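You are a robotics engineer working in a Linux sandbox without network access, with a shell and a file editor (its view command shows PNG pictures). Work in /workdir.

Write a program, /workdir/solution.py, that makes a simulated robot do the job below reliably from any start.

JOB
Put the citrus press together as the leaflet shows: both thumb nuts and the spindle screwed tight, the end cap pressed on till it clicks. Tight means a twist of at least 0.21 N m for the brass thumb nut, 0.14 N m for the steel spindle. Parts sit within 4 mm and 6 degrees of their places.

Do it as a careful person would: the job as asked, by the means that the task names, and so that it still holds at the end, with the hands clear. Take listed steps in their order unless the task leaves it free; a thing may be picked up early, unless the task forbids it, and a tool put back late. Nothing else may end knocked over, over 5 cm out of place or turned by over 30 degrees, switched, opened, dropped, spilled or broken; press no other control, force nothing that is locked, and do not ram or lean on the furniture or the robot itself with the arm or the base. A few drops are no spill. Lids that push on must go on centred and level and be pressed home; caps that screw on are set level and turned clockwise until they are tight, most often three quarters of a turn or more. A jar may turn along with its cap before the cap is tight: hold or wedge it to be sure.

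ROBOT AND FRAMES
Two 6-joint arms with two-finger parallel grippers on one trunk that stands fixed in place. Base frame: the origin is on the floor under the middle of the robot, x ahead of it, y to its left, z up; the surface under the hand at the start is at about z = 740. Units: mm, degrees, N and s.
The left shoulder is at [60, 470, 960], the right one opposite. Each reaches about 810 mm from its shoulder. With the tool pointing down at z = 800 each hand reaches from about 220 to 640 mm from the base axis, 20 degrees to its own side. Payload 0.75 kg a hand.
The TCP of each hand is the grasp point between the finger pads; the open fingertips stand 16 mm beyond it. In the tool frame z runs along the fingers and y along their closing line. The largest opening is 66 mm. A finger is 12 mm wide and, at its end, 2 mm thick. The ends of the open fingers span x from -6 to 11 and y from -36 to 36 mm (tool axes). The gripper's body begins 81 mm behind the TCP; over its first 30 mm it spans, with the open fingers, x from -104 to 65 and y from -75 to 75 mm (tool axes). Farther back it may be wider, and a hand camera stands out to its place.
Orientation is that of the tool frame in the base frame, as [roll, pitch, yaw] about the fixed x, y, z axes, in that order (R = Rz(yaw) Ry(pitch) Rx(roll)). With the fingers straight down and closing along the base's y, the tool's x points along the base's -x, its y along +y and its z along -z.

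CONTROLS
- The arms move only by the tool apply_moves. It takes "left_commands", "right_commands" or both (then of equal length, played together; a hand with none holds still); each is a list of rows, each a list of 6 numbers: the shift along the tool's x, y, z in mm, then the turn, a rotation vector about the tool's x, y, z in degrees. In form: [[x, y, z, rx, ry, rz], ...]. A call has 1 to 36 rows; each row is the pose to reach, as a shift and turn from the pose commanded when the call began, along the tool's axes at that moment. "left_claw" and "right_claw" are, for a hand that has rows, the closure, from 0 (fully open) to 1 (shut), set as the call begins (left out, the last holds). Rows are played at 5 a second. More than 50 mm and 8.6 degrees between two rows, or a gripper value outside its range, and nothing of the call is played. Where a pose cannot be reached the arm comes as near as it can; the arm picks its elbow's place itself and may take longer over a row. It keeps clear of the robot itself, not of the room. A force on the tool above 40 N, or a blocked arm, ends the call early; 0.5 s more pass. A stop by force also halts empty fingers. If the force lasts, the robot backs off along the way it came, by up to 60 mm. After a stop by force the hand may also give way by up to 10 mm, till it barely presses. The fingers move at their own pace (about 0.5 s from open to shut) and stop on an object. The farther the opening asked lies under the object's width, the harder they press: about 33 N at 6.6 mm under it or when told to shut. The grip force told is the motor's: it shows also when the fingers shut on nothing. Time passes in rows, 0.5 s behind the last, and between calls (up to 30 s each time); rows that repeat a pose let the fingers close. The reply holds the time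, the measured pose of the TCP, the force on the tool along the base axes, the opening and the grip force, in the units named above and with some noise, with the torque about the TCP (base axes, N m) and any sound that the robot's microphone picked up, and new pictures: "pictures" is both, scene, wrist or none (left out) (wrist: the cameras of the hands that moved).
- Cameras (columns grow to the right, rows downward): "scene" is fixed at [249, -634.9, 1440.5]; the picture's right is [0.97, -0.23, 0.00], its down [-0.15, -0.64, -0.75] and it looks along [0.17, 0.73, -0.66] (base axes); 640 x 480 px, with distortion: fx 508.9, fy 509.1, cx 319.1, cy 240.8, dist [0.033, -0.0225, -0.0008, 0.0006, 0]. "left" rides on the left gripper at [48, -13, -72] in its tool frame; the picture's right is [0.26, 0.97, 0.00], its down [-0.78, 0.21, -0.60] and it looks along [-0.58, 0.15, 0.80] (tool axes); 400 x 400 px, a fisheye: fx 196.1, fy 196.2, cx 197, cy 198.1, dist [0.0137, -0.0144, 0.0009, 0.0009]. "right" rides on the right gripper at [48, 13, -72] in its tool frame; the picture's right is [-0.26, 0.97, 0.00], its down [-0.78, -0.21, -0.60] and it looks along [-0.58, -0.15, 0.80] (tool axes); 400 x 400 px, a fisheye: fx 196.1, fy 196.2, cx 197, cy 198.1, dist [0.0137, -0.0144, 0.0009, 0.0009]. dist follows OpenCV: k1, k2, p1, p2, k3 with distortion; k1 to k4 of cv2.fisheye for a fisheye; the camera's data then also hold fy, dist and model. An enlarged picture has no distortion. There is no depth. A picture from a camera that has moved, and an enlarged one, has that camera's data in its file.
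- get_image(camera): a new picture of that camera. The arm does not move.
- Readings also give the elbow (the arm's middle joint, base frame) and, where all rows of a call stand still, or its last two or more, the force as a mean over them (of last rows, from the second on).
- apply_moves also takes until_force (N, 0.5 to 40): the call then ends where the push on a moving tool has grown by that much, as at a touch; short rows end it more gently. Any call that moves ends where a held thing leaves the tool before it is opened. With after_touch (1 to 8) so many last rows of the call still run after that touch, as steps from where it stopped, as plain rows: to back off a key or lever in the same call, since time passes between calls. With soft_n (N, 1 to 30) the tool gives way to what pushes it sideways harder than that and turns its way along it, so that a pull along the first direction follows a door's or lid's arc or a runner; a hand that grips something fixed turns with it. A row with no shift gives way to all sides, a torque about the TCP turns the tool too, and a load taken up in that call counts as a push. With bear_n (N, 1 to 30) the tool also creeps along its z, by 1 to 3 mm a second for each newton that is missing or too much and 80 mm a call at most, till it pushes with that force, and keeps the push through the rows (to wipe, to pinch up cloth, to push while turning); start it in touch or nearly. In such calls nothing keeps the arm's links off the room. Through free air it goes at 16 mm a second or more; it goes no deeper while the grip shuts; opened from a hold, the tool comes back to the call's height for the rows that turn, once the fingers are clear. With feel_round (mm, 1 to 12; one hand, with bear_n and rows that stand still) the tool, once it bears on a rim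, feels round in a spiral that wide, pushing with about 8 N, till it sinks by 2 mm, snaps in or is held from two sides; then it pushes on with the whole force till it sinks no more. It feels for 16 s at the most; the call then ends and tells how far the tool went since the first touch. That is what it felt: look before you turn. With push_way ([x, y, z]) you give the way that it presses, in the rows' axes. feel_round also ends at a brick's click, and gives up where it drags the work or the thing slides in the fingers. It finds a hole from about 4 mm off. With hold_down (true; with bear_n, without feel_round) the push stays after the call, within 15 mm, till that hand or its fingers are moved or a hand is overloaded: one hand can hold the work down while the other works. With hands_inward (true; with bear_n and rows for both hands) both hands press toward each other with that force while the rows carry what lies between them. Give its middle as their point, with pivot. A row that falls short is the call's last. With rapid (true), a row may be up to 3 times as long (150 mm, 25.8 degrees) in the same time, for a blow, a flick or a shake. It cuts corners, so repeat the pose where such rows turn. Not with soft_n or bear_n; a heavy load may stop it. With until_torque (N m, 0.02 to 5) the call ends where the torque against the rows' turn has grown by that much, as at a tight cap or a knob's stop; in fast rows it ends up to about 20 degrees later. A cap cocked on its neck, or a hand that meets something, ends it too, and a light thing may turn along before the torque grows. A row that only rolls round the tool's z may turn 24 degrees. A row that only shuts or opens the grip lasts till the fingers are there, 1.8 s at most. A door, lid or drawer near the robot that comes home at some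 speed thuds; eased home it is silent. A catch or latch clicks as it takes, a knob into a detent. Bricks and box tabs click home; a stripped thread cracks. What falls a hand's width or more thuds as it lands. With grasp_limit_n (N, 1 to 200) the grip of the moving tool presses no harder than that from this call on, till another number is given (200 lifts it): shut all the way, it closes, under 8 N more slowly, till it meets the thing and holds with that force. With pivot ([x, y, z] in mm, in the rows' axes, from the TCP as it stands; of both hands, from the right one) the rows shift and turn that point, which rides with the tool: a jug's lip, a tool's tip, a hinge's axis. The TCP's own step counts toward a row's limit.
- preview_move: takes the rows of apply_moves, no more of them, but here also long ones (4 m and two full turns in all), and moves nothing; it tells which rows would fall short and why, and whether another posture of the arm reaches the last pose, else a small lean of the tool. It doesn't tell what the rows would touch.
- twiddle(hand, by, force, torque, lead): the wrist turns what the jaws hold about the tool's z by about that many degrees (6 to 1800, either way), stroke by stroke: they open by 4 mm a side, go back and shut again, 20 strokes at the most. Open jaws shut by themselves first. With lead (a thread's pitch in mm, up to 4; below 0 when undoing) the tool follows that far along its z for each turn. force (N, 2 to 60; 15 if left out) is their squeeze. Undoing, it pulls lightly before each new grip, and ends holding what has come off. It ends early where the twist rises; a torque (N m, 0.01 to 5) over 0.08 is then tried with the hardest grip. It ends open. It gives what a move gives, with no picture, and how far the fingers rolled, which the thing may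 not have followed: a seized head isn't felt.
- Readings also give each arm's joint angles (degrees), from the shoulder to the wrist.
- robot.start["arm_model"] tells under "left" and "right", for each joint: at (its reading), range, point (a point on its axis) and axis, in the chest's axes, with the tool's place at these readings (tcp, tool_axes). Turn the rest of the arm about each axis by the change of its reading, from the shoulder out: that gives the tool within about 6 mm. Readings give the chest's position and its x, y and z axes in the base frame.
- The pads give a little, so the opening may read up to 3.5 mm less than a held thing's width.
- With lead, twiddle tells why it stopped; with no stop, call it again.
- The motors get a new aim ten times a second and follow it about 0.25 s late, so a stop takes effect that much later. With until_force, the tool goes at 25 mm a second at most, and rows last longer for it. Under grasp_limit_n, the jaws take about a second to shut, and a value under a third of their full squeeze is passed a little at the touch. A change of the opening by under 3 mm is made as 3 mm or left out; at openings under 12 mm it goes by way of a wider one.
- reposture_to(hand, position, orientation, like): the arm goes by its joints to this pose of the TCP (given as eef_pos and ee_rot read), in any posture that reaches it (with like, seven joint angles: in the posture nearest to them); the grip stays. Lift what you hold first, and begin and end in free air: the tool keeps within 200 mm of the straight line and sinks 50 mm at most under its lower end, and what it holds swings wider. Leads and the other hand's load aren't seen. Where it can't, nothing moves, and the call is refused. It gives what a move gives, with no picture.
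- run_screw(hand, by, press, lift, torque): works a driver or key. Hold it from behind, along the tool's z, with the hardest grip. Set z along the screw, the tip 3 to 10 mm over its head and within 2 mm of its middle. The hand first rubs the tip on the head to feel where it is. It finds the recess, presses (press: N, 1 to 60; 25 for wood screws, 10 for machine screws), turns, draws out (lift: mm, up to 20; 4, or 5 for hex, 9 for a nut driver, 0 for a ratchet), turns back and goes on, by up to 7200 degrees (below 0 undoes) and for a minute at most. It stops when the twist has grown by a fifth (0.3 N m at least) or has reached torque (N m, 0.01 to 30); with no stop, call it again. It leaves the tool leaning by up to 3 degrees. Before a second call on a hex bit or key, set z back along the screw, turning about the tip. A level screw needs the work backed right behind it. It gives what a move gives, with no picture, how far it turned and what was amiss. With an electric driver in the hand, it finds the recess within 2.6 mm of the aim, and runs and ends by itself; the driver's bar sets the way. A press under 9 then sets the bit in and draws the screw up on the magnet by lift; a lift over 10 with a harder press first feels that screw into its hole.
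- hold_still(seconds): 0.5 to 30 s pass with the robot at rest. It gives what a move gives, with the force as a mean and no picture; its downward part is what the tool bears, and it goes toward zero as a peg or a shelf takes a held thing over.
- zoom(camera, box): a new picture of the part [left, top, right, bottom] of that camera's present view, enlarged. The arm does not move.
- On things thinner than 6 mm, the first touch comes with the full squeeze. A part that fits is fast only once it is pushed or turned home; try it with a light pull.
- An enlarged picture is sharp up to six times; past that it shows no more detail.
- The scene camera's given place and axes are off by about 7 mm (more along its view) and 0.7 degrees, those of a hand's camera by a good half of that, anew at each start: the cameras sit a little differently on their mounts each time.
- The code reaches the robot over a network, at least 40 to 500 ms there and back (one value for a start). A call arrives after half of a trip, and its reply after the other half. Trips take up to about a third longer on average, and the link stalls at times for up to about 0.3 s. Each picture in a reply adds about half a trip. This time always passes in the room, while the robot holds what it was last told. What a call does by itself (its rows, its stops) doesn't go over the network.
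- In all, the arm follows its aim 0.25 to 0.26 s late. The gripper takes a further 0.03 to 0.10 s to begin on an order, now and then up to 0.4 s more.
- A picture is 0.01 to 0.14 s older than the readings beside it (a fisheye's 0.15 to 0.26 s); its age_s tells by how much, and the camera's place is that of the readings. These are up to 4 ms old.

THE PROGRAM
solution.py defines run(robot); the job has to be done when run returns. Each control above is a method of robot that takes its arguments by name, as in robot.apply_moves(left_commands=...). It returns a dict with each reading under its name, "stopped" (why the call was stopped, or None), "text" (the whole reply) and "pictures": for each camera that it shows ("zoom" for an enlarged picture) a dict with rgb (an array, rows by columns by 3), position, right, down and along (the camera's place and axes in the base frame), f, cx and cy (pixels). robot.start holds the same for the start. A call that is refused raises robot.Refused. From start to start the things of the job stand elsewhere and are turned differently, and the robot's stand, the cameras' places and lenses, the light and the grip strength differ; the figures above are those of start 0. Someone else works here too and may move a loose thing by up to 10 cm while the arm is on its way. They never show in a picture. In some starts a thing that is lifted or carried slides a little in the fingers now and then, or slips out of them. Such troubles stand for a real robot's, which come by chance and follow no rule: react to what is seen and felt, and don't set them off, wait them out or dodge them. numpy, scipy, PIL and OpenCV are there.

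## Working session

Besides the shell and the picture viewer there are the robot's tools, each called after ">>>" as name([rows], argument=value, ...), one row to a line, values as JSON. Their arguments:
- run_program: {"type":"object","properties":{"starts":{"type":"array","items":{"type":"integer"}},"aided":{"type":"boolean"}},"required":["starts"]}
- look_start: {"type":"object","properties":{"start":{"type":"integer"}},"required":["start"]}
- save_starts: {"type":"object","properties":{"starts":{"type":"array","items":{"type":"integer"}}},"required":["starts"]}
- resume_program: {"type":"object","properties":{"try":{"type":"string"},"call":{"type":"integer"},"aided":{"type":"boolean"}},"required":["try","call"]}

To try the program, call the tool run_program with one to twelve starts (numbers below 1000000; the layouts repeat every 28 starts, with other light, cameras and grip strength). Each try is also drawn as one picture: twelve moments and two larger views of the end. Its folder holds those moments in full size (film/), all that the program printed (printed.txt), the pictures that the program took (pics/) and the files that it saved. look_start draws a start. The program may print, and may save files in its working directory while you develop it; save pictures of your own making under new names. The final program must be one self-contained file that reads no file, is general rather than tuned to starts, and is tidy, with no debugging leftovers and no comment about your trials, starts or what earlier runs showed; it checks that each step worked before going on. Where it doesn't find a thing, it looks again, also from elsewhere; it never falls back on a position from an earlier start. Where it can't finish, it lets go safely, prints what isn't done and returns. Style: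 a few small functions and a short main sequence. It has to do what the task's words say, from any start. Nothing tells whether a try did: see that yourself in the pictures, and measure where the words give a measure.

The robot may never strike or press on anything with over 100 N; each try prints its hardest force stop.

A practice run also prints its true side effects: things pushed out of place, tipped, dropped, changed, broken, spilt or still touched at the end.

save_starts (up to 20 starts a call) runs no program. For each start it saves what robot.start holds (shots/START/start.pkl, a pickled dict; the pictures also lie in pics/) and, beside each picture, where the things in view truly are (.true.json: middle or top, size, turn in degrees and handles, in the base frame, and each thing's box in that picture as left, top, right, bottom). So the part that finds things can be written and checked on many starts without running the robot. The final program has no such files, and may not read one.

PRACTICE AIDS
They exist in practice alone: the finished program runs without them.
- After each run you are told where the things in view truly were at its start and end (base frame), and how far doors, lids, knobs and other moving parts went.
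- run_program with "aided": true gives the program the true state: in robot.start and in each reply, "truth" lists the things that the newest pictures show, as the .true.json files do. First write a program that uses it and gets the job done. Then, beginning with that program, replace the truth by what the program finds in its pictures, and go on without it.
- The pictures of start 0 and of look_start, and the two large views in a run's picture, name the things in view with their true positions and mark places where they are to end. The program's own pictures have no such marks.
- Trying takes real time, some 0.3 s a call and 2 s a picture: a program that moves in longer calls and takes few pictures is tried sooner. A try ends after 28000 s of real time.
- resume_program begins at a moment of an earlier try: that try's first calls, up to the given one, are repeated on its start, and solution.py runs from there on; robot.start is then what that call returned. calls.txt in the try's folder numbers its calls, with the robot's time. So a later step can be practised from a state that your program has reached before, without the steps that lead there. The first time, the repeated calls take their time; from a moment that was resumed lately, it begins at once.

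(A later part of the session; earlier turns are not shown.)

```bash
cd /workdir; cat src/d_robot.py src/e_belief.py src/f_pictures.py
```

```text
# ---------------------------------------------------------------- the robot's build
# Joints: waist, shoulder, elbow, forearm roll, wrist, hand roll.

SIDES = {"left": 1, "right": -1}
UPPER_ARM, ELBOW_BEND, FOREARM, HAND = 305.85, 11.23, 300.0, 199.7
JOINT_RANGE = np.array([[-175, -104, 2, -175, -105, -175], [175, 70, 178, 175, 126, 175]])
JOINT_AXES = [2, 1, 1, 2, 1, 2]
OPEN = 66.0
FINGERTIP = 16.0
PAD = shift(2, 0, 11)  # where the fingers hold a small thing
ARM_HULLS = {1: box((-35, 35), (-30, 30), (0, 320)), 2: box((-28, 28), (-38, 38), (-30, 300)),
             4: box((-25, 25), (-30, 30), (-20, 70))}
PLATFORM = box((-250, 200), (-620, 620), (780, 835))


def shoulder(side):
    return np.array([60.0, 470.0 * side, 960.0])


def links(side, q):
    """The frames of the six joints and of the tool."""
    frames = [shift(*shoulder(side)) @ about("z", q[0])]
    for length, axis, turn in ((0, "y", q[1] + ELBOW_BEND), (UPPER_ARM, "y", q[2] - ELBOW_BEND),
                               (FOREARM, "z", q[3]), (0, "y", q[4]), (0, "z", q[5]), (HAND, "z", 0)):
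        frames.append(frames[-1] @ shift(z=length) @ about(axis, turn))
    return frames


def tool_at(side, q):
    return links(side, q)[-1]


def jacobian(side, q):
    """The tool's twist for a degree of each joint."""
    *frames, tool = links(side, q)
    return np.array([transfer(inv(F) @ tool)[:, 3 + axis] for F, axis in zip(frames, JOINT_AXES)]).T


def postures(side, T):
    """Both sets of joint angles, elbow up, that put the tool at T, or as near as the arm is long."""
    wrist = T[:3, 3] - HAND * T[:3, 2] - shoulder(side)
    bend = np.arccos(np.clip((wrist @ wrist - UPPER_ARM ** 2 - FOREARM ** 2) / (2 * UPPER_ARM * FOREARM), -1, 1))
    raised = angle(wrist, UP) - np.degrees(np.arctan2(FOREARM * np.sin(bend), UPPER_ARM + FOREARM * np.cos(bend)))
    R = inv(about("z", heading(wrist)) @ about("y", raised + np.degrees(bend))) @ T
    q = np.array([heading(wrist), raised - ELBOW_BEND, np.degrees(bend) + ELBOW_BEND,
                  heading(R[:2, 2]), angle(R[:3, 2], UP), heading([-R[2, 0], R[2, 1]])])
    flipped = np.r_[q[:3], q[3] % 360 - 180, -q[4], q[5] % 360 - 180]
    return [q, flipped]


def weight_on_joints(q):
    """Roughly the torque of the arm's own weight on the shoulder and the elbow, in N m."""
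    elbow, wrist, tool = (links(1, np.r_[0, q[1:]])[k][0, 3] - 60 for k in (2, 3, 6))
    beyond = 1.1 * wrist + 0.35 * tool
    return 9.81e-3 * np.array([0, beyond + 0.82 * elbow, beyond - 1.45 * elbow, 0, 0, 0])


def ease(q):
    """How far the joints are from their stops, from a stretched elbow and from a straight wrist."""
    return min(*(q - JOINT_RANGE[0]), *(JOINT_RANGE[1] - q), q[2] - ELBOW_BEND - 10, abs(q[4]))


def straight(side, q, T, step=15):
    """Joint angles along the straight way from q to the tool pose T; None if the arm cannot go it."""
    start, path = tool_at(side, q), [q]
    way = twist(start, T)
    count = int(max(norm(way[:3]) / step, norm(way[3:]) / 4)) + 1
    for k in range(count):
        path.append(min(postures(side, moved(start, way * (k + 1) / count)), key=lambda q: norm(q - path[-1])))
    smooth = abs(np.diff(path, axis=0)).max() < 15 + step / 2
    return path[1:] if smooth and min(map(ease, path[1:])) > -6 else None


def sweep(side, route):
    """Joint angles, a row apart, along straight legs between sets of joint angles."""
    path = []
    for start, end in itertools.pairwise(route):
        speeds = np.array([jacobian(side, q) @ (end - start) for q in np.linspace(start, end, 5)])
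        rows = max(norm(speeds[:, :3], axis=1).max() / 32, norm(speeds[:, 3:], axis=1).max() / 6, abs(end - start).max() / 9)
        path += list(np.linspace(start, end, int(rows) + 2)[1:])
    return path


def finger(sign, gap):
    sections = (((-3, 11), (0, 2), FINGERTIP), ((-24, 32), (3, 22), -48), ((-16, 20), (3, 24), -82))
    return Hull([(x, sign * (gap / 2 + y), z) for xs, ys, z in sections for x in xs for y in ys])


@functools.cache
def gripper(side, gap):
    """The hand as convex pieces in the tool's frame: two fingers, rail, motor, lever and camera."""
    lever = [(x, y, z) for x, z in ((-104, -96), (-111, -128), (-62, -118), (-30, -125), (-30, -150)) for y in (-25, 25)]
    return [finger(1, gap), finger(-1, gap), box((-16, 20), (-75, 75), (-104, -81)),
            box((-32, 30), (-28, 28), (-165, -95)), Hull(lever), box((20, 68), (-side * 27, -side), (-92, -68))]


def arm_pieces(side, q, gap):
    """The whole arm as (pose, hull) pairs, the hand's first."""
    frames = links(side, q)
    return [(frames[6], hull) for hull in gripper(side, round(gap))] + [(frames[k], ARM_HULLS[k]) for k in ARM_HULLS]


# ---------------------------------------------------------------- what is known

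class Node:
    """A pose relative to a parent node, or to the room, whose error the belief tracks."""

    def __init__(self, local=np.eye(4), parent=None):
        self.local, self.parent = local, parent

    @property
    def pose(self):
        return self.parent.pose @ self.local if self.parent else self.local

    def slopes(self):
        """How the pose's twist follows from the errors of the nodes: {node: 6 x 6}."""
        return {**(chain(transfer(self.local), self.parent.slopes()) if self.parent else {}), self: np.eye(6)}

    def correct(self, by):
        self.local = moved(self.local, by)


class Thing(Node):
    def __init__(self, kind):
        super().__init__()
        self.kind = kind

    @property
    def middle(self):
        return carry(self.pose, self.kind.bounds.middle)


class JointErrors:
    def __init__(self):
        self.value = np.zeros(6)

    def correct(self, by):
        self.value = self.value + by


class Stance(Node):
    """The true tool pose for one reading: the joints are off by a fixed amount and give under weight."""

    def __init__(self, arm, reading):
        super().__init__()
        self.arm, self.reading, self.weight, self.looked = arm, reading, weight_on_joints(reading), False

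    @property
    def joints(self):
        return self.reading + self.arm.offsets.value + self.arm.give.value * self.weight

    @property
    def pose(self):
        return tool_at(self.arm.side, self.joints) @ self.local

    def slopes(self):
        J = jacobian(self.arm.side, self.joints)
        return {self.arm.offsets: J, self.arm.give: J * self.weight, self: np.eye(6)}


def about_point(noise, T):
    """The noise of a node's twist, given as that of a frame at T on the node."""
    return transfer(inv(T)) @ noise @ transfer(inv(T)).T


def chain(matrix, slopes):
    return {node: matrix @ slope for node, slope in slopes.items()}


def relative(frame, node):
    """The pose of node as seen from frame, and its slopes."""
    T = inv(frame.pose) @ node.pose
    slopes = chain(-transfer(T), frame.slopes())
    for other, slope in node.slopes().items():
        slopes[other] = slopes.get(other, 0) + slope
    return T, slopes


class Belief:
    """An extended Kalman filter over nodes with six unknowns each."""

    def __init__(self):
        self.nodes, self.cov = [], np.zeros((0, 0))

    def rows(self, slopes):
        return np.hstack([slopes.get(node, np.zeros((6, 6))) for node in self.nodes] + [np.zeros((6, 0))])

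    def doubt(self, slopes):
        J = self.rows(slopes)
        return J @ self.cov @ J.T

    def define(self, node, noise, slopes=None):
        """Gives node a new error: a blend of present errors, plus noise."""
        J = self.rows(slopes or {})
        cross = J @ self.cov
        self.cov = np.block([[self.cov, cross.T], [cross, cross @ J.T + noise]])
        self.nodes.append(node)
        if self.nodes.count(node) > 1:
            self.forget(node)
        return node

    def forget(self, node):
        k = self.nodes.index(node)
        block = slice(6 * k, 6 * k + 6)
        self.cov = np.delete(np.delete(self.cov, block, 0), block, 1)
        del self.nodes[k]

    def loosen(self, node, noise):
        self.define(node, noise, {node: np.eye(6)})

    def attach(self, node, parent, noise):
        """Leaves node where it is, but lets it ride on parent from now on."""
        node.local, slopes = relative(parent, node)
        node.parent = parent
        self.define(node, noise, slopes)

    def measure(self, frame, node, seen, weight, pull=0):
        """Takes in that node is at the pose seen from frame. weight is that pose's inverse
        covariance, pull the slope that the evidence still has there."""
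        total = np.zeros(len(self.cov))
        for _ in range(4):
            T, slopes = relative(frame, node)
            J = self.rows(slopes)
            gain = self.cov @ J.T @ np.linalg.inv(np.eye(6) + weight @ J @ self.cov @ J.T)
            change = gain @ (weight @ (twist(T, seen) + J @ total) + pull) - total
            total += change
            for each, by in zip(self.nodes, change.reshape(-1, 6)):
                each.correct(by)
            if abs(change).max() < 0.3:
                break
        self.cov = self.cov - gain @ weight @ J @ self.cov
        self.cov = (self.cov + self.cov.T) / 2


# ---------------------------------------------------------------- pictures

def camera_pose(picture):
    axes = np.array([picture["right"], picture["down"], picture["along"]]).T
    return pose(picture["position"], np.degrees(Rotation.from_matrix(axes).as_rotvec()))


def whole_view_pixels(picture, points):
    """Where points in a camera's frame lie in its whole fisheye picture."""
    across = np.hypot(points[:, 0], points[:, 1]) + 1e-9
    off = np.minimum(np.arctan2(across, points[:, 2]), 1.3)
    return points[:, :2] * (picture["f"] * off / across)[:, None] + [picture["cx"], picture["cy"]]


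def tints(rgb):
    """Per pixel: red and blue against green, and brightness, as logarithms."""
    r, g, b = np.moveaxis(np.float32(rgb) + 8, -1, 0)
    return np.log(np.stack([r / g, b / g, (r + g + b) / 3], -1))


def wood_tint(images):
    pixels = np.vstack([tints(image[::3, ::3]).reshape(-1, 3) for image in images])
    red, blue, _ = pixels.T
    wood = pixels[(red - blue > 0.3) & (abs(red + 0.7 * blue) < 0.2)]
    return np.median(wood[wood[:, 2] > np.percentile(wood[:, 2], 30)], 0)


def likeness(colour, tint):
    """From 0 to 1: how well tints, taken relative to the table's, go with a part's colour."""
    red, blue, bright = np.moveaxis(tint, -1, 0)
    redness = red + 0.7 * blue
    grey = ramp(blue - red, 0.18, 0.4) * ramp(abs(redness), 0.25, 0.15)
    return {"red": ramp(redness, 0.12, 0.28),
            "brass": ramp(-redness, 0.09, 0.2),
            "pine": ramp(0.2 * bright - redness, -0.03, 0.12) * ramp(blue - red, 0.45, 0.3),
            "black": np.maximum(grey * ramp(bright, 0, -0.4), ramp(bright, -0.8, -1.1) * ramp(redness, 0.25, 0.15)),
            "white": ramp(blue - red, 0.15, 0.35) * ramp(bright, -0.3, 0),
            "steel": grey}[colour]


class Camera:
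    """A hand's camera at one moment."""

    def __init__(self, arm):
        self.arm, self.stance = arm, arm.stances[-1]

    @property
    def pose(self):
        return self.stance.pose @ self.arm.mount.local

    def slopes(self):
        return {**chain(transfer(self.arm.mount.local), self.stance.slopes()), self.arm.mount: np.eye(6)}


class View:
    """An enlarged picture, the camera that took it, and how the arms stood at that time."""

    def __init__(self, picture, arm):
        self.camera, self.arms = Camera(arm), [(each.stances[-1], each.gap) for each in (arm, arm.other)]
        self.camera.stance.looked = True
        self.focal, self.centre = picture["f"], np.array([picture["cx"], picture["cy"]])
        self.size = np.array(np.shape(picture["rgb"])[1::-1])
        self.image = cv2.GaussianBlur(np.uint8(picture["rgb"]), (0, 0), 0.8)
        self.level, self.colours = np.float16(cv2.GaussianBlur(self.image.mean(2), (0, 0), 2.5) + 30), {}

    def robot_pieces(self):
        pieces = [piece for stance, gap in self.arms for piece in arm_pieces(stance.arm.side, stance.joints, gap)]
        return pieces + [(np.eye(4), PLATFORM)]

    def project(self, points):
        return points[..., :2] / np.maximum(points[..., 2:], 1) * self.focal + self.centre

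    def shows(self, pixels):
        return ((pixels > 3) & (pixels < self.size - 4)).all(-1)

    def off_middle(self, point):
        return norm(self.project(carry(inv(self.camera.pose), point)) / self.size - 0.5)

    def trace(self, T, edges):
        """Pixels and normals of the edges of a part at T in the camera's frame."""
        pixels = self.project(carry(T, edges[:, :3]))
        along = unit(self.project(carry(T, edges[:, :3] + 0.2 * edges[:, 3:])) - pixels)
        return pixels, along[:, ::-1] * [1, -1]

    def ridges(self):
        """For eight directions, how much more of an edge lies at each pixel than round about."""
        gx, gy = (cv2.Sobel(self.image, cv2.CV_32F, *d) / (4 * self.level[..., None]) for d in ((1, 0), (0, 1)))
        xx, xy, yy = (gx * gx).sum(2), (gx * gy).sum(2), (gy * gy).sum(2)
        total, maps = xx + yy + 1e-6, []
        for a in np.arange(8, dtype=np.float32) * np.float32(np.pi / 8):
            share = (np.cos(a) ** 2 * xx + np.sin(2 * a) * xy + np.sin(a) ** 2 * yy) / total
            ridge = cv2.blur(cv2.dilate(total / (total + 0.02) * np.square(share * share), None), (3, 3))
            maps.append(np.int8(127 * (ridge - cv2.blur(ridge, (31, 31)))))
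        return np.array(maps)

    def edginess(self, pixels, normals):
        direction = np.round(np.arctan2(normals[:, 1], normals[:, 0]) * 8 / np.pi).astype(int) % 8
        x, y = np.moveaxis(np.clip(pixels + 0.5, 0, self.size - 1).astype(int), -1, 0)
        return self.ridges[direction, y, x] / 127

    def snap(self, pixels, normals, reach):
        """How far along each normal the nearest strong edge lies, and how strong it is."""
        offsets = np.arange(-reach - 1, reach + 1.01, 0.5)
        lines = pixels[:, None] + offsets[:, None] * normals[:, None]
        aside = normals[:, None, ::-1] * [1.5, -1.5]
        image = np.float32(self.image)
        profile = sum(cv2.remap(image, np.float32(lines + k * aside), None, cv2.INTER_LINEAR,
                                borderMode=cv2.BORDER_REPLICATE) for k in (-1, 0, 1)) / 3
        x, y = pixels.astype(int).T
        rise = norm(profile[:, 4:] - profile[:, :-4], axis=2) / self.level[y, x, None]
        before, here, after, offsets = rise[:, :-2], rise[:, 1:-1], rise[:, 2:], offsets[3:-3]
        merit = ((here >= before) & (here > after)) * np.minimum(here, 0.6) * np.exp(-(offsets / reach) ** 2)
        best = np.arange(len(pixels)), merit.argmax(1)
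        a, b, c, found = before[best], here[best], after[best], merit[best] > 0
        return offsets[best[1]] + found * 0.25 * (a - c) / np.minimum(a - 2 * b + c, -1e-6), found * ramp(b, 0.04, 0.24)

    def visible(self, points, others):
        """Which of these points of the room are neither behind the robot nor behind the other things."""
        eye, free = self.camera.pose[:3, 3], np.ones(len(points), bool)
        for T, shape in self.robot_pieces() + [(thing.pose, thing.kind) for thing in others]:
            back = inv(T)
            free[free] = ~shape.hides(carry(back, points[free]), carry(back, eye))
        return free

    def outlook(self):
        """A picture of how steeply the camera looks down on the table, past the robot."""
        C, (columns, rows) = self.camera.pose, (np.arange(4, n, 8) for n in self.size)
        rays = unit(grid(columns - self.centre[0], rows - self.centre[1], [self.focal])) @ C[:3, :3].T
        steep = np.maximum(-rays[:, 2], 0.01)
        clear = self.visible(C[:3, 3] + rays * ((C[2, 3] - TABLE) / steep)[:, None], [])
        return cv2.erode(np.float32(clear * steep ** 2).reshape(len(columns), -1).T, None)

    def colour(self, name):
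        """A picture of how much each place has that colour."""
        if name not in self.colours:
            self.colours[name] = np.uint8(255 * likeness(name, tints(self.image[::2, ::2]) - self.camera.arm.wood))
        return self.colours[name] / np.float32(255)

    def uncovered(self, things):
        """A half-size picture of the outlook, without where these things show."""
        picture = cv2.resize(self.outlook, self.size // 2)
        for thing in things:
            for points in thing.kind.outlines:
                points = carry(inv(self.camera.pose) @ thing.pose, points)
                if points[:, 2].min() > 10:
                    outline = cv2.convexHull(np.int32(self.project(points) / 2))
                    cv2.polylines(cv2.fillConvexPoly(picture, outline, 0), [outline], True, 0, 3)
        return picture

    def edges_of(self, kind, T, others, gap=4):
        """The edges that a part at T in the camera's frame shows, about gap pixels apart."""
        edges = kind.edges(inv(T)[:3, 3], max(0.4, gap * max(T[2, 3], 40) / self.focal))
        pixels = self.project(carry(T, edges[:, :3]))
        apart = np.sort(np.unique(np.round(pixels * 2 / gap) @ (1, 1e4), return_index=True)[1])
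        edges = edges[apart[self.shows(pixels[apart])]]
        return edges[self.visible(carry(self.camera.pose @ T, edges[:, :3]), others)]

    def pixel_slopes(self, T, points):
        """For each point of a part at T: its pixel's motion for the part's twist, 2 x 6."""
        steps = [self.project(carry(moved(T, step), points)) for step in np.eye(6) * 0.01]
        return (np.stack(steps, -1) - self.project(carry(T, points))[..., None]) * 100


Sighting = namedtuple("Sighting", "pose weight pull found count surprise")


def slide(view, edges, T, doubt):
    """The twist that moves the edges, within the doubt, to where the picture has most like them.
    It tries shifts in the picture, and the one other motion that changes their shape most."""
    edges, root = edges[::1 + len(edges) // 130], np.linalg.cholesky(doubt)
    J = view.pixel_slopes(T, edges[:, :3])
    warps = np.einsum("ni,nij->nj", view.trace(T, edges)[1], J - J.mean(0)) @ root
    _, sizes, ways = np.linalg.svd(warps / np.sqrt(len(edges)), full_matrices=False)
    way, count, J = root @ ways[0], min(int(sizes[0]), 10), J.mean(0)
    doubt = doubt - np.outer(way, way) * (1 - 1 / (1 + count) ** 2)
    scatter = J @ doubt @ J.T + np.eye(2)
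    reach = min(int(3 * np.sqrt(scatter.diagonal().max())), 45)
    offsets = grid(*[np.arange(-reach, reach + 1, 1 + reach // 15)] * 2)
    unlikely = ((offsets @ np.linalg.inv(scatter)) * offsets).sum(1)
    offsets, unlikely, tried = offsets[unlikely < 10], unlikely[unlikely < 10], []
    for amount in np.arange(-count, count + 1) * 2.5 / (count + 0.5):
        pixels, normals = view.trace(moved(T, amount * way), edges)
        merit = view.edginess(pixels + offsets[:, None], normals).mean(1) - 0.005 * (unlikely + amount ** 2)
        tried.append((merit.max(), amount * way + doubt @ J.T @ np.linalg.solve(scatter, offsets[merit.argmax()])))
    return max(tried, key=first)[1]


def fit_from(start, view, kind, expected, doubt, others):
    edges = view.edges_of(kind, moved(expected, start), others)
    if len(edges) < 15:
        return None
    by, prior = start + slide(view, edges, moved(expected, start), doubt), np.linalg.inv(doubt)
    for step, reach in enumerate((5, 4, 3, 2, 2)):
        T = moved(expected, by)
        edges = view.edges_of(kind, T, others) if step in (0, 3) else edges
        edges = edges[view.shows(view.project(carry(T, edges[:, :3])))]
        if len(edges) < 15:
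            return None
        pixels, normals = view.trace(T, edges)
        misses, strength = view.snap(pixels, normals, reach)
        J, change = np.einsum("ni,nij->nj", normals, view.pixel_slopes(T, edges[:, :3])), np.zeros(6)
        for width in np.array([0.6, 0.4, 0.3, 0.3]) * reach:
            weights = strength / (1 + ((misses - J @ change) / width) ** 2) ** 2
            weight = J.T @ (J * weights[:, None])
            change = np.linalg.solve(weight + prior, J.T @ (weights * misses) - prior @ by)
        by = by + change
    sight = inv(T)[:3, 3] - kind.bounds.middle
    blur = 0.08 + 0.3 * norm(sight) / view.focal
    slack = spread(blur, 0.08 + 20 * blur / kind.bounds.radius)
    slack[:3, :3] += (0.003 + blur / kind.radius) ** 2 * np.outer(sight, sight)
    slack = about_point(slack, shift(*kind.bounds.middle))
    found = (strength * (abs(misses - J @ change) < 1)).mean()
    soften = np.linalg.inv(np.eye(6) + weight @ slack)
    return Sighting(moved(expected, by), soften @ weight, soften @ prior @ by, found, len(edges), np.sqrt(by @ prior @ by))


def fit(view, kind, expected, doubt, others, tries=0):
    """Fits a part's edges to the picture, with so many more tries if the fit is poor. Gives its pose in
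    the camera's frame, with the share of its edges that were found; or None where too little of it shows."""
    best, chance = fit_from(np.zeros(6), view, kind, expected, doubt, others), np.random.default_rng(0)
    for k in range(tries):
        if best is None or best.found > 0.75:
            break
        start = np.linalg.cholesky(doubt) @ chance.normal(size=6)
        again = fit_from(0.7 * start if k % 2 else twist(expected, best.pose) + 0.1 * k ** 0.5 * start,
                         view, kind, expected, doubt, others)
        if again and again.count > 0.7 * best.count and again.found - 0.02 * again.surprise > best.found - 0.02 * best.surprise:
            best = again
    return best
```

```bash
cd /workdir; cat src/g_arm.py src/h_search.py src/i_world.py src/j_ways.py
```

```text
# ---------------------------------------------------------------- the arms

STANCE_DOUBT = spread(1.1, 0.2)
SAG = 0.135  # a joint hangs this far below its command for each N m,
DRAG, DRAG_UNDER_LOAD = 0.1, 0.09  # and trails it by this much, and so much more for each N m


def read_pose(reply, name):
    turn = Rotation.from_euler("xyz", reply[name + "_ee_rot"], degrees=True).as_rotvec()
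    return pose(reply[name + "_eef_pos"], np.degrees(turn))


class Arm:
    """One arm. Its pose and joints are the true ones, as far as these are known."""

    def __init__(self, world, name):
        self.world, self.name, self.side = world, name, SIDES[name]
        belief, start = world.belief, world.robot.start
        self.signs = np.array([-self.side, 1, 1, -self.side, 1, -self.side])
        self.offsets = belief.define(JointErrors(), spread(3, 3))
        self.give = belief.define(JointErrors(), spread((0, 0.08, 0.08), 0))
        self.given_mount = inv(read_pose(start, name)) @ camera_pose(start["pictures"][name])
        self.mount = belief.define(Node(self.given_mount), spread(3, 0.4))
        self.wood = wood_tint([start["pictures"][name]["rgb"]])
        self.stances, self.held, self.hold, self.way_out = [], None, None, None
        self.read(start)
        self.lags, self.unsure = np.zeros((2, 6)), True
        self.command = self.commands_for(self.joints).mean(0)

    @property
    def other(self):
        return next(arm for arm in self.world.arms if arm is not self)

    @property
    def pose(self):
        return self.stances[-1].pose

    @property
    def joints(self):
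        return self.stances[-1].joints

    @property
    def reading(self):
        return self.stances[-1].reading

    def slopes(self):
        return self.stances[-1].slopes()

    def read(self, reply):
        self.gap = reply[self.name + "_finger_gap"]
        self.stand(np.delete(reply[self.name + "_joint angles"], 2) * self.signs, read_pose(reply, self.name))

    def stand(self, reading, read):
        """Starts a new stance where the tool has moved. Its error is like the last one's if that is near."""
        J = jacobian(self.side, reading) * np.repeat([1, 3], 3)[:, None]
        miss = twist(tool_at(self.side, reading), read) * np.repeat([1, 3], 3)
        reading = reading + np.linalg.solve(J.T @ J + 0.5 * np.eye(6), J.T @ miss)
        change = abs(reading - self.reading).max() if self.stances else np.inf
        if change > 0.02:
            kept, stance = np.exp(-change / 25), Stance(self, reading)
            slopes = {last: kept * np.eye(6) for last in self.stances[-1:]}
            for last in slopes:
                stance.correct(kept * twist(np.eye(4), last.local))
            self.stances.append(self.world.belief.define(stance, (1 - kept ** 2) * STANCE_DOUBT, slopes))
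            for old in self.stances[:-1]:
                if not old.looked or old in self.stances[:-10]:
                    self.stances.remove(old)
                    self.world.belief.forget(old)

    def commands_for(self, q):
        """The commands that should bring the joints to q from above and from below."""
        weight = weight_on_joints(q)
        drag = np.outer((-1, 1), DRAG + DRAG_UNDER_LOAD * abs(weight))
        return q - self.offsets.value - (self.give.value + SAG) * weight + drag + self.lags

    def act(self, control, command=None, **arguments):
        """Calls a control that leaves this command standing; without one it has to be guessed."""
        reply = self.world.call(control, **arguments)
        if command is None or reply["stopped"]:
            reset = "now the measured one" in (reply["stopped"] or "")
            self.unsure, command = True, self.reading if reset else self.commands_for(self.joints).mean(0)
        self.command = command
        return reply

    def play(self, commands, **options):
        """Plays commanded joint angles as rows."""
        start, rows = tool_at(self.side, self.command), []
        for k, q in enumerate(commands, 1):
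            rows.append(twist(start, tool_at(self.side, q)).tolist())
            if k == len(commands) or len(rows) == 36 or norm(rows[-1][3:]) > 110:
                if why := self.act("apply_moves", q, **{self.name + "_commands": rows}, **options)["stopped"]:
                    raise Trouble(why)
                start, rows = tool_at(self.side, q), []

    def follow(self, path, touching=False, **options):
        """Moves through these joint angles. In free air it learns from what it falls short."""
        low, high = self.commands_for(self.joints)
        rising, commands = ramp(self.command, low, np.maximum(high, low + 0.05)), []
        for before, q in itertools.pairwise([self.joints] + path):
            low, high = self.commands_for(q)
            rising = np.clip(rising + 12 * (q - before) / np.maximum(high - low, 0.2), 0, 1)
            commands.append(low + rising * (high - low))
        if self.held:
            sliding = spread((0.3, 0.05, 0.3), (0.1, 0.7, 0.1)) * min(len(path), 16)
            self.world.belief.loosen(self.held, about_point(sliding, inv(self.held.local) @ PAD))
        self.play(commands + commands[-1:], **options)
        if abs(path[-1] - self.joints).max() > 20:
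            self.act("hold_still", seconds=0.5)
            raise Trouble(f"the {self.name} arm went another way")
        if self.unsure and not touching:
            self.command = self.command + self.joints - path[-1]
        elif not touching:
            self.lags = np.clip(self.lags + 0.25 * (path[-1] - self.joints) * [rising < 0.03, rising > 0.97], -0.6, 0.6)

    def go(self, *poses, step=20, touching=False, **options):
        """Moves the tool in straight lines through these poses."""
        path = [self.joints]
        for T in poses:
            leg = straight(self.side, path[-1], T @ inv(self.stances[-1].local), step)
            if leg is None:
                raise Trouble(f"the {self.name} arm cannot go there in a straight line")
            path += leg
        self.follow(path[1:], touching, **options)

    def make_sure(self):
        """In free air: sets a command that was only guessed."""
        if self.unsure:
            T, like = tool_at(self.side, self.command), np.insert(self.command * self.signs, 2, 0)
            turn = Rotation.from_matrix(T[:3, :3]).as_euler("xyz", degrees=True)
            with contextlib.suppress(Trouble):
                self.act("reposture_to", self.command, hand=self.name, position=T[:3, 3].tolist(),
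                         orientation=turn.tolist(), like=like.tolist())
                self.unsure = False

    def open(self, gap):
        self.play([self.command] * 3, **{self.name + "_claw": 1 - min(gap, OPEN) / OPEN})

    def zoom(self, points):
        """A view of these points; None if they lie outside the camera's picture."""
        whole = self.world.robot.start["pictures"][self.name]
        size = np.array(np.shape(whole["rgb"])[1::-1])
        pixels = whole_view_pixels(whole, carry(inv(Camera(self).pose), points))
        low, high = np.clip(pixels.min(0), 0, size), np.clip(pixels.max(0), 0, size)
        if min(high - low) < 8:
            return None
        half = size * np.clip(max((high - low) / size), 1 / 6, 0.6) / 2
        middle = np.clip((low + high) / 2, half + 10, size - half - 10)
        reply = self.world.robot.zoom(camera=self.name, box=[int(v) for v in (*(middle - half), *(middle + half))])
        picture = reply["pictures"]["zoom"]
        self.stand(self.reading, camera_pose(picture) @ inv(self.given_mount))
        return View(picture, self)


# ---------------------------------------------------------------- searching the table

CELL = 3.0
WHOLE_TABLE = np.array([[200.0, -560.0], [800.0, 560.0]])


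def colour_map(outlooks, colour, area, height):
    """Seen from above: how much each cell of the area has that colour at that height."""
    size, total = np.ceil(np.ptp(area, axis=0) / CELL).astype(int)[::-1], np.float32([0, 0.1])
    cells = np.array([[0, CELL, area[0, 0]], [CELL, 0, area[0, 1]], [0, 0, TABLE + height], [0, 0, 1]])
    for view, weight in outlooks.items():
        lens = np.array([[view.focal, 0, view.centre[0], 0], [0, view.focal, view.centre[1], 0], [0, 0, 2, 0]])
        total = total + cv2.warpPerspective(np.dstack([view.colour(colour) * weight, weight]),
                                            lens @ inv(view.camera.pose) @ cells, size,
                                            flags=cv2.INTER_LINEAR | cv2.WARP_INVERSE_MAP)
    return total[..., 0] / total[..., 1]


def footprint(kind, T):
    """A filter that answers to the part's outline from above and against what lies round it."""
    spots = np.round(carry(T, kind.skin)[:, :2] / CELL).astype(int)
    half = abs(spots).max() + 4
    inside = np.zeros((2 * half + 1, 2 * half + 1), np.float32)
    inside[tuple((spots + half).T)] = 1
    inside = cv2.morphologyEx(inside, cv2.MORPH_CLOSE, None)
    around = cv2.dilate(inside, None, iterations=3) - cv2.dilate(inside, None)
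    return inside / inside.sum() - around / around.sum()


def yaws_of(kind, rest):
    return np.arange(0, kind.symmetry or (1 if abs(rest[2, 2]) > 0.99 else 360), 12 if kind.symmetry else 20)


def colour_hints(kind, rest, outlooks, area):
    """Likely places of a part by its colour alone: (strength, x and y, yaw)."""
    top = min(carry(rest, kind.solids[0].skin(10))[:, 2].max(), 60)
    evidence = colour_map(outlooks, kind.colour, area, top if kind.symmetry else 0.75 * top)
    if not kind.symmetry:
        wide = cv2.morphologyEx(cv2.morphologyEx(evidence, cv2.MORPH_CLOSE, np.ones((5, 5))), cv2.MORPH_OPEN, np.ones((25, 25)))
        evidence = np.maximum(evidence - cv2.dilate(wide, np.ones((5, 5))), 0)
    yaws = yaws_of(kind, rest)
    answers = np.array([cv2.filter2D(evidence, -1, footprint(kind, about("z", yaw) @ rest)) for yaw in yaws])
    merit, hints = answers.max(0).ravel(), []
    places = grid(*[np.arange(n) for n in evidence.shape]) * CELL + area[0]
    while len(hints) < 4 + 2 * kind.count and merit.max() > max([0.06] + [0.3 * hint[0] for hint in hints]):
        k = merit.argmax()
        hints.append((merit[k], places[k], yaws[answers.reshape(len(yaws), -1)[:, k].argmax()]))
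        merit[norm(places - places[k], axis=1) < 12 + kind.radius / 2] = 0
    return hints


def edge_vote(kind, T, views, others, lifts=(0,)):
    """Shifts a part about T to where the views show most of its edges: (merit, pose)."""
    steps = np.arange(-1, 1.01, 1.5 / (9 + kind.radius / 6)) * (9 + kind.radius / 6)
    offsets, middle = grid(steps, steps, lifts), carry(T, kind.bounds.middle)
    total, count = np.zeros((len(steps), len(steps), len(lifts))), 30
    for view in views:
        back = inv(view.camera.pose)
        edges = view.edges_of(kind, back @ T, others, gap=4 + kind.radius / 12)
        if len(edges):
            pixels, normals = view.trace(back @ T, edges)
            slid = view.project(carry(back, middle + offsets)) - view.project(carry(back, middle))
            votes = view.edginess(pixels + slid[:, None], normals).sum(1).reshape(total.shape)
            total += (votes + maximum_filter(votes, (3, 3, 1))) / 2
            count += len(edges)
    return total.max() / count, shift(*offsets[total.argmax()]) @ T


def best_views(views, point, count):
    """Those views that show a point most directly and from nearest."""
    def rank(view):
        way = point - view.camera.pose[:3, 3]
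        return norm(way) * (1 + angle(way, -UP) / 60) * (1 + 3 * ramp(view.off_middle(point), 0.35, 0.7))

    return sorted((view for view in views if view.off_middle(point) < 0.7 and view.visible(point[None], [])[0]), key=rank)[:count]


def clearance(points, kind, T):
    """How far points of the table are, at least, from the outline of a part at T."""
    return Hull(carry(T, kind.skin[::2])[:, :2]).beyond(points).max(-1)


def vote_round(kind, rest, place, yaw, views, others, odd):
    """The best (merit, pose) near a hint, over the turns of the part and, if odd, over its heights."""
    def vote(place, yaw, lifts=(0,)):
        return (*edge_vote(kind, shift(*place, TABLE) @ about("z", yaw) @ rest, views, others, lifts), yaw)

    yaws = yaw + np.arange(0, kind.symmetry, 90) if kind.symmetry else yaws_of(kind, rest)
    if any(other.kind is RACK and clearance(place, RACK, other.pose) < 0 for other in others):
        best = max((vote(place, yaw, np.arange(5, 36, 2.5) if len(yaws) == 1 else (35,)) for yaw in yaws), key=first)
    else:
        best = max((vote(place, yaw) for yaw in yaws), key=first)
        if odd and len(yaws) == 1:
            best = max((best[0] + 0.04, *best[1:]), vote(place, yaw, np.arange(5, 21, 2.5)), key=first)
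    for step in (6, 3, 1.5) if len(yaws) > 1 else ():
        place, lift = carry(best[1], kind.bounds.middle)[:2], (best[1][2, 3] - rest[2, 3] - TABLE,)
        best = max(best, vote(place, best[2] - step, lift), vote(place, best[2] + step, lift), key=first)
    return best[:2]


def right_way_round(T, views):
    """The spindle's pose T, or its reverse if the darker end is not the threaded one."""
    lead = 0
    for view in views:
        ends = [view.project(carry(inv(view.camera.pose) @ T, grid((-2, 0, 2), (-2, 0, 2), range(z, z + 16, 2))))
                for z in (6, 48)]
        if view.shows(np.array(ends)).all():
            thread, stub = (view.image[tuple(pixels.astype(int).T[::-1])].mean() for pixels in ends)
            lead += np.log(stub / thread)
    return T if lead >= 0 else T @ shift(z=70.5) @ about("x", 180)


def candidates(kinds, views, area, others, odd=False):
    """Where the views may show such parts: (merit, kind, pose), best first; a sure one has a merit
    over 1.2. With odd they may also have fallen over or lie on something."""
    solid = [other for other in others if other.kind is not RACK]
    outlooks, found = {view: view.uncovered(solid) for view in views}, []
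    for kind in kinds:
        for rest in kind.rests[:None if odd else 1]:
            for strength, place, yaw in colour_hints(kind, rest, outlooks, area):
                near = best_views(views, np.r_[place, TABLE + 20], 5)
                around = [other for other in others if norm(other.middle[:2] - place) < 120 + other.kind.bounds.radius]
                merit, T = vote_round(kind, rest, place, yaw, near, around, odd)
                if merit > 0.15:
                    T = right_way_round(T, near[:3]) if kind is SPINDLE and T[2, 2] < 0.5 else T
                    fits = [fit(view, kind, inv(view.camera.pose) @ T, spread(2, 1), around) for view in near[:4]]
                    share = np.mean([seen.found for seen in fits if seen] or [0])
                    found.append((merit + share + 0.25 * min(strength, 0.6) - 0.05 * (T[2, 2] < -0.9), kind, T))
    return sorted(found, key=first, reverse=True)


def clashes(kind, T, others):
    """Whether a part at T would be partly inside one of the others."""
    def sunk(kind, T, other, other_T):
        return other.holds(carry(inv(other_T) @ T, kind.skin)).mean()

    return any(sunk(kind, T, other.kind, other.pose) > 0.15 or sunk(other.kind, other.pose, kind, T) > 0.15
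               or norm(other.middle - carry(T, kind.bounds.middle)) < 14 for other in others)


# ---------------------------------------------------------------- looking

BALL = np.vstack([np.eye(3), -np.eye(3), unit(grid(*[[-1.0, 1.0]] * 3))])


class World:
    """The robot, the things on the table, and what is known of both."""

    def __init__(self, robot):
        self.robot, self.belief, self.things, self.base, self.rounds = robot, Belief(), [], None, 0
        self.table = Node(shift(z=TABLE))
        self.arms = [Arm(self, name) for name in SIDES]

    def call(self, control, **arguments):
        try:
            reply = getattr(self.robot, control)(**arguments)
        except self.robot.Refused as refusal:
            raise Trouble(f"{control} was refused: {refusal}") from refusal
        for arm in self.arms:
            arm.read(reply)
        return reply

    def settle(self, thing, T, mm=2.0, degrees=2.0):
        """Notes that a thing lies at about T."""
        flat = thing.kind.at_rest(T)
        T, noise = (T, spread(mm, 2 * degrees)) if flat is None else (flat, spread((mm, mm, 0.1), (0.05, 0.05, degrees)))
        thing.parent, thing.local = self.table, shift(z=-TABLE) @ T
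        self.belief.define(thing, about_point(noise, inv(T) @ shift(*carry(T, thing.kind.bounds.middle))))
        if thing not in self.things:
            self.things.append(thing)

    def lose(self, thing):
        self.things.remove(thing)
        self.belief.forget(thing)

    def mistrust(self, thing):
        """Allows for a thing having been nudged on the table, or having slid in the fingers."""
        if thing.parent is self.table:
            self.settle(thing, thing.pose, 4, 5)
        elif thing.parent in self.arms:
            self.belief.loosen(thing, about_point(spread((4, 0.5, 4), (2, 18, 2)), inv(thing.local) @ PAD))
        else:
            self.belief.loosen(thing, spread(2, 3))

    def loose(self):
        return [thing for thing in self.things if thing.parent is self.table and thing.kind not in (BASE, RACK)]

    def refine(self, view, thing, least=0.45, tries=2):
        """Corrects the belief by the thing's edges in this view. Tells whether they were found;
        None if too little of it shows to tell."""
        expected, slopes = relative(view.camera, thing)
        others = [other for other in self.things if other is not thing]
        seen = fit(view, thing.kind, expected, 2 * self.belief.doubt(slopes) + spread(0.3, 0.3), others, tries)
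        if seen is None:
            return None
        if seen.found < least * thing.kind.crispness or seen.surprise > 5:
            return False
        self.belief.measure(view.camera, thing, seen.pose, seen.weight, seen.pull)
        return True

    def examine(self, arm, centre, radius, tries=2):
        """Looks at a spot and refines all that shows there: {thing: whether it was found}."""
        view = arm.zoom(centre + radius * BALL)
        near = [thing for thing in self.things
                if thing.kind.bounds.beyond(carry(inv(thing.pose), centre)).max() < 1.3 * radius]
        return {thing: self.refine(view, thing, tries=tries) for thing in near} if view else {}


# ---------------------------------------------------------------- ways through the room

MARGINS = [1, 1, 5, 5, 5, 4, 15, 15, 10, 3]  # for the arm's pieces, and for what it holds
MIDDLE = np.array([520.0, 20.0, 830.0])
POSTS = {"left": (330, 370, 1070), "right": (330, -210, 1070)}


class Room:
    """What one arm has to keep clear of just now; or with some things supposed at other poses, or gone."""

    def __init__(self, arm, supposed=()):
        self.arm, self.held = arm, None if arm.held in dict(supposed) else arm.held
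        poses = {**{thing: thing.pose for thing in arm.world.things if thing is not arm.held}, **dict(supposed)}
        things = [(thing.kind, T) for thing, T in poses.items() if T is not None]
        self.clouds = [(carry(T, kind.skin), 0) for kind, T in things]
        self.clouds += [(carry(T, solid.skin(5)), 5) for kind, T in things if kind is BASE for solid in BASE.solids[1:]]
        self.clouds += [(carry(T, hull.skin), 25) for T, hull in arm_pieces(-arm.side, arm.other.joints, OPEN)]
        self.middles = np.array([(cloud.min(0) + cloud.max(0)) / 2 for cloud, _ in self.clouds])
        self.radii = np.array([norm(np.ptp(cloud, axis=0)) / 2 + berth for cloud, berth in self.clouds])
        self.leaflet = max([680] + [thing.middle[0] + thing.kind.radius + 10 for thing in arm.world.things])

    def gaps(self, q, opening):
        """What is left, beyond the margins, between each piece of the arm and all that is near it."""
        pieces, held, gaps = arm_pieces(self.arm.side, q, opening), self.held, []
        pieces += [(pieces[0][0] @ held.local, held.kind.bounds)] if held else []
        for (T, hull), margin in zip(pieces, MARGINS):
            corners, back = carry(T, hull.corners), inv(T)
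            heights = corners[:, 2] - TABLE
            found = [heights.min(), self.leaflet - (corners[:, 0] - 0.45 * heights).max(),
                     PLATFORM.beyond(corners).max(1).min()]
            apart = norm(self.middles - carry(T, hull.middle), axis=1) - self.radii - hull.radius
            for cloud, berth in itertools.compress(self.clouds, apart < 30):
                found.append(hull.beyond(carry(back, cloud)).max(1).min() - berth)
            gaps += [gap - margin for gap in found]
        return np.array(gaps)


def routes(start, end):
    """Ever more roundabout ways between two sets of joint angles."""
    yield [start, end]
    chance = np.random.default_rng(0)
    for lift in (10, 20, 35):
        raised = [q - [0, min(lift, q[1] + 90), 0, 0, 0, 0] for q in (start, end)]
        yield from ([start, *via, end] for via in (raised[:1], raised[1:], raised))
    for _ in range(30):
        via = (start + end) / 2 + chance.uniform(-1, 1, 6) * [35, 25, 25, 50, 40, 50] - [0, 20, 0, 0, 0, 0]
        yield [start, np.clip(via, JOINT_RANGE[0] + 15, JOINT_RANGE[1] - 15), end]


def travel(arm, goal):
    """Takes the arm through free air to these joint angles."""
    if abs(goal - arm.joints).max() < 2:
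        arm.way_out = arm.pose
        return None
    room = Room(arm)
    at_ends = min(room.gaps(q, arm.gap).min() for q in (arm.joints, goal))
    for least in (min(20, at_ends - 2), min(5, at_ends - 2)):
        for route in routes(arm.joints, goal):
            path = sweep(arm.side, route)
            if all(room.gaps(q, arm.gap).min() >= least for q in path):
                arm.way_out = None
                arm.follow(path)
                arm.way_out = arm.pose
                return arm.make_sure()
    raise Trouble(f"no free way for the {arm.name} arm")


def facing(arm, place, target, spins=(0, 180)):
    """The easiest joint angles that turn the camera on the target, with the hand at place."""
    poses = [pointing(place, target, spin) @ about("y", 18) for spin in spins]
    return max((q for T in poses for q in postures(arm.side, T)), key=lambda q: min(ease(q), 35) - 0.1 * norm(q[3:]))


def stand_by(arm):
    """Takes the arm to its post, from where it watches the press."""
    base = arm.world.base
    travel(arm, facing(arm, POSTS[arm.name], base.middle + 20 * UP if base else MIDDLE))
```

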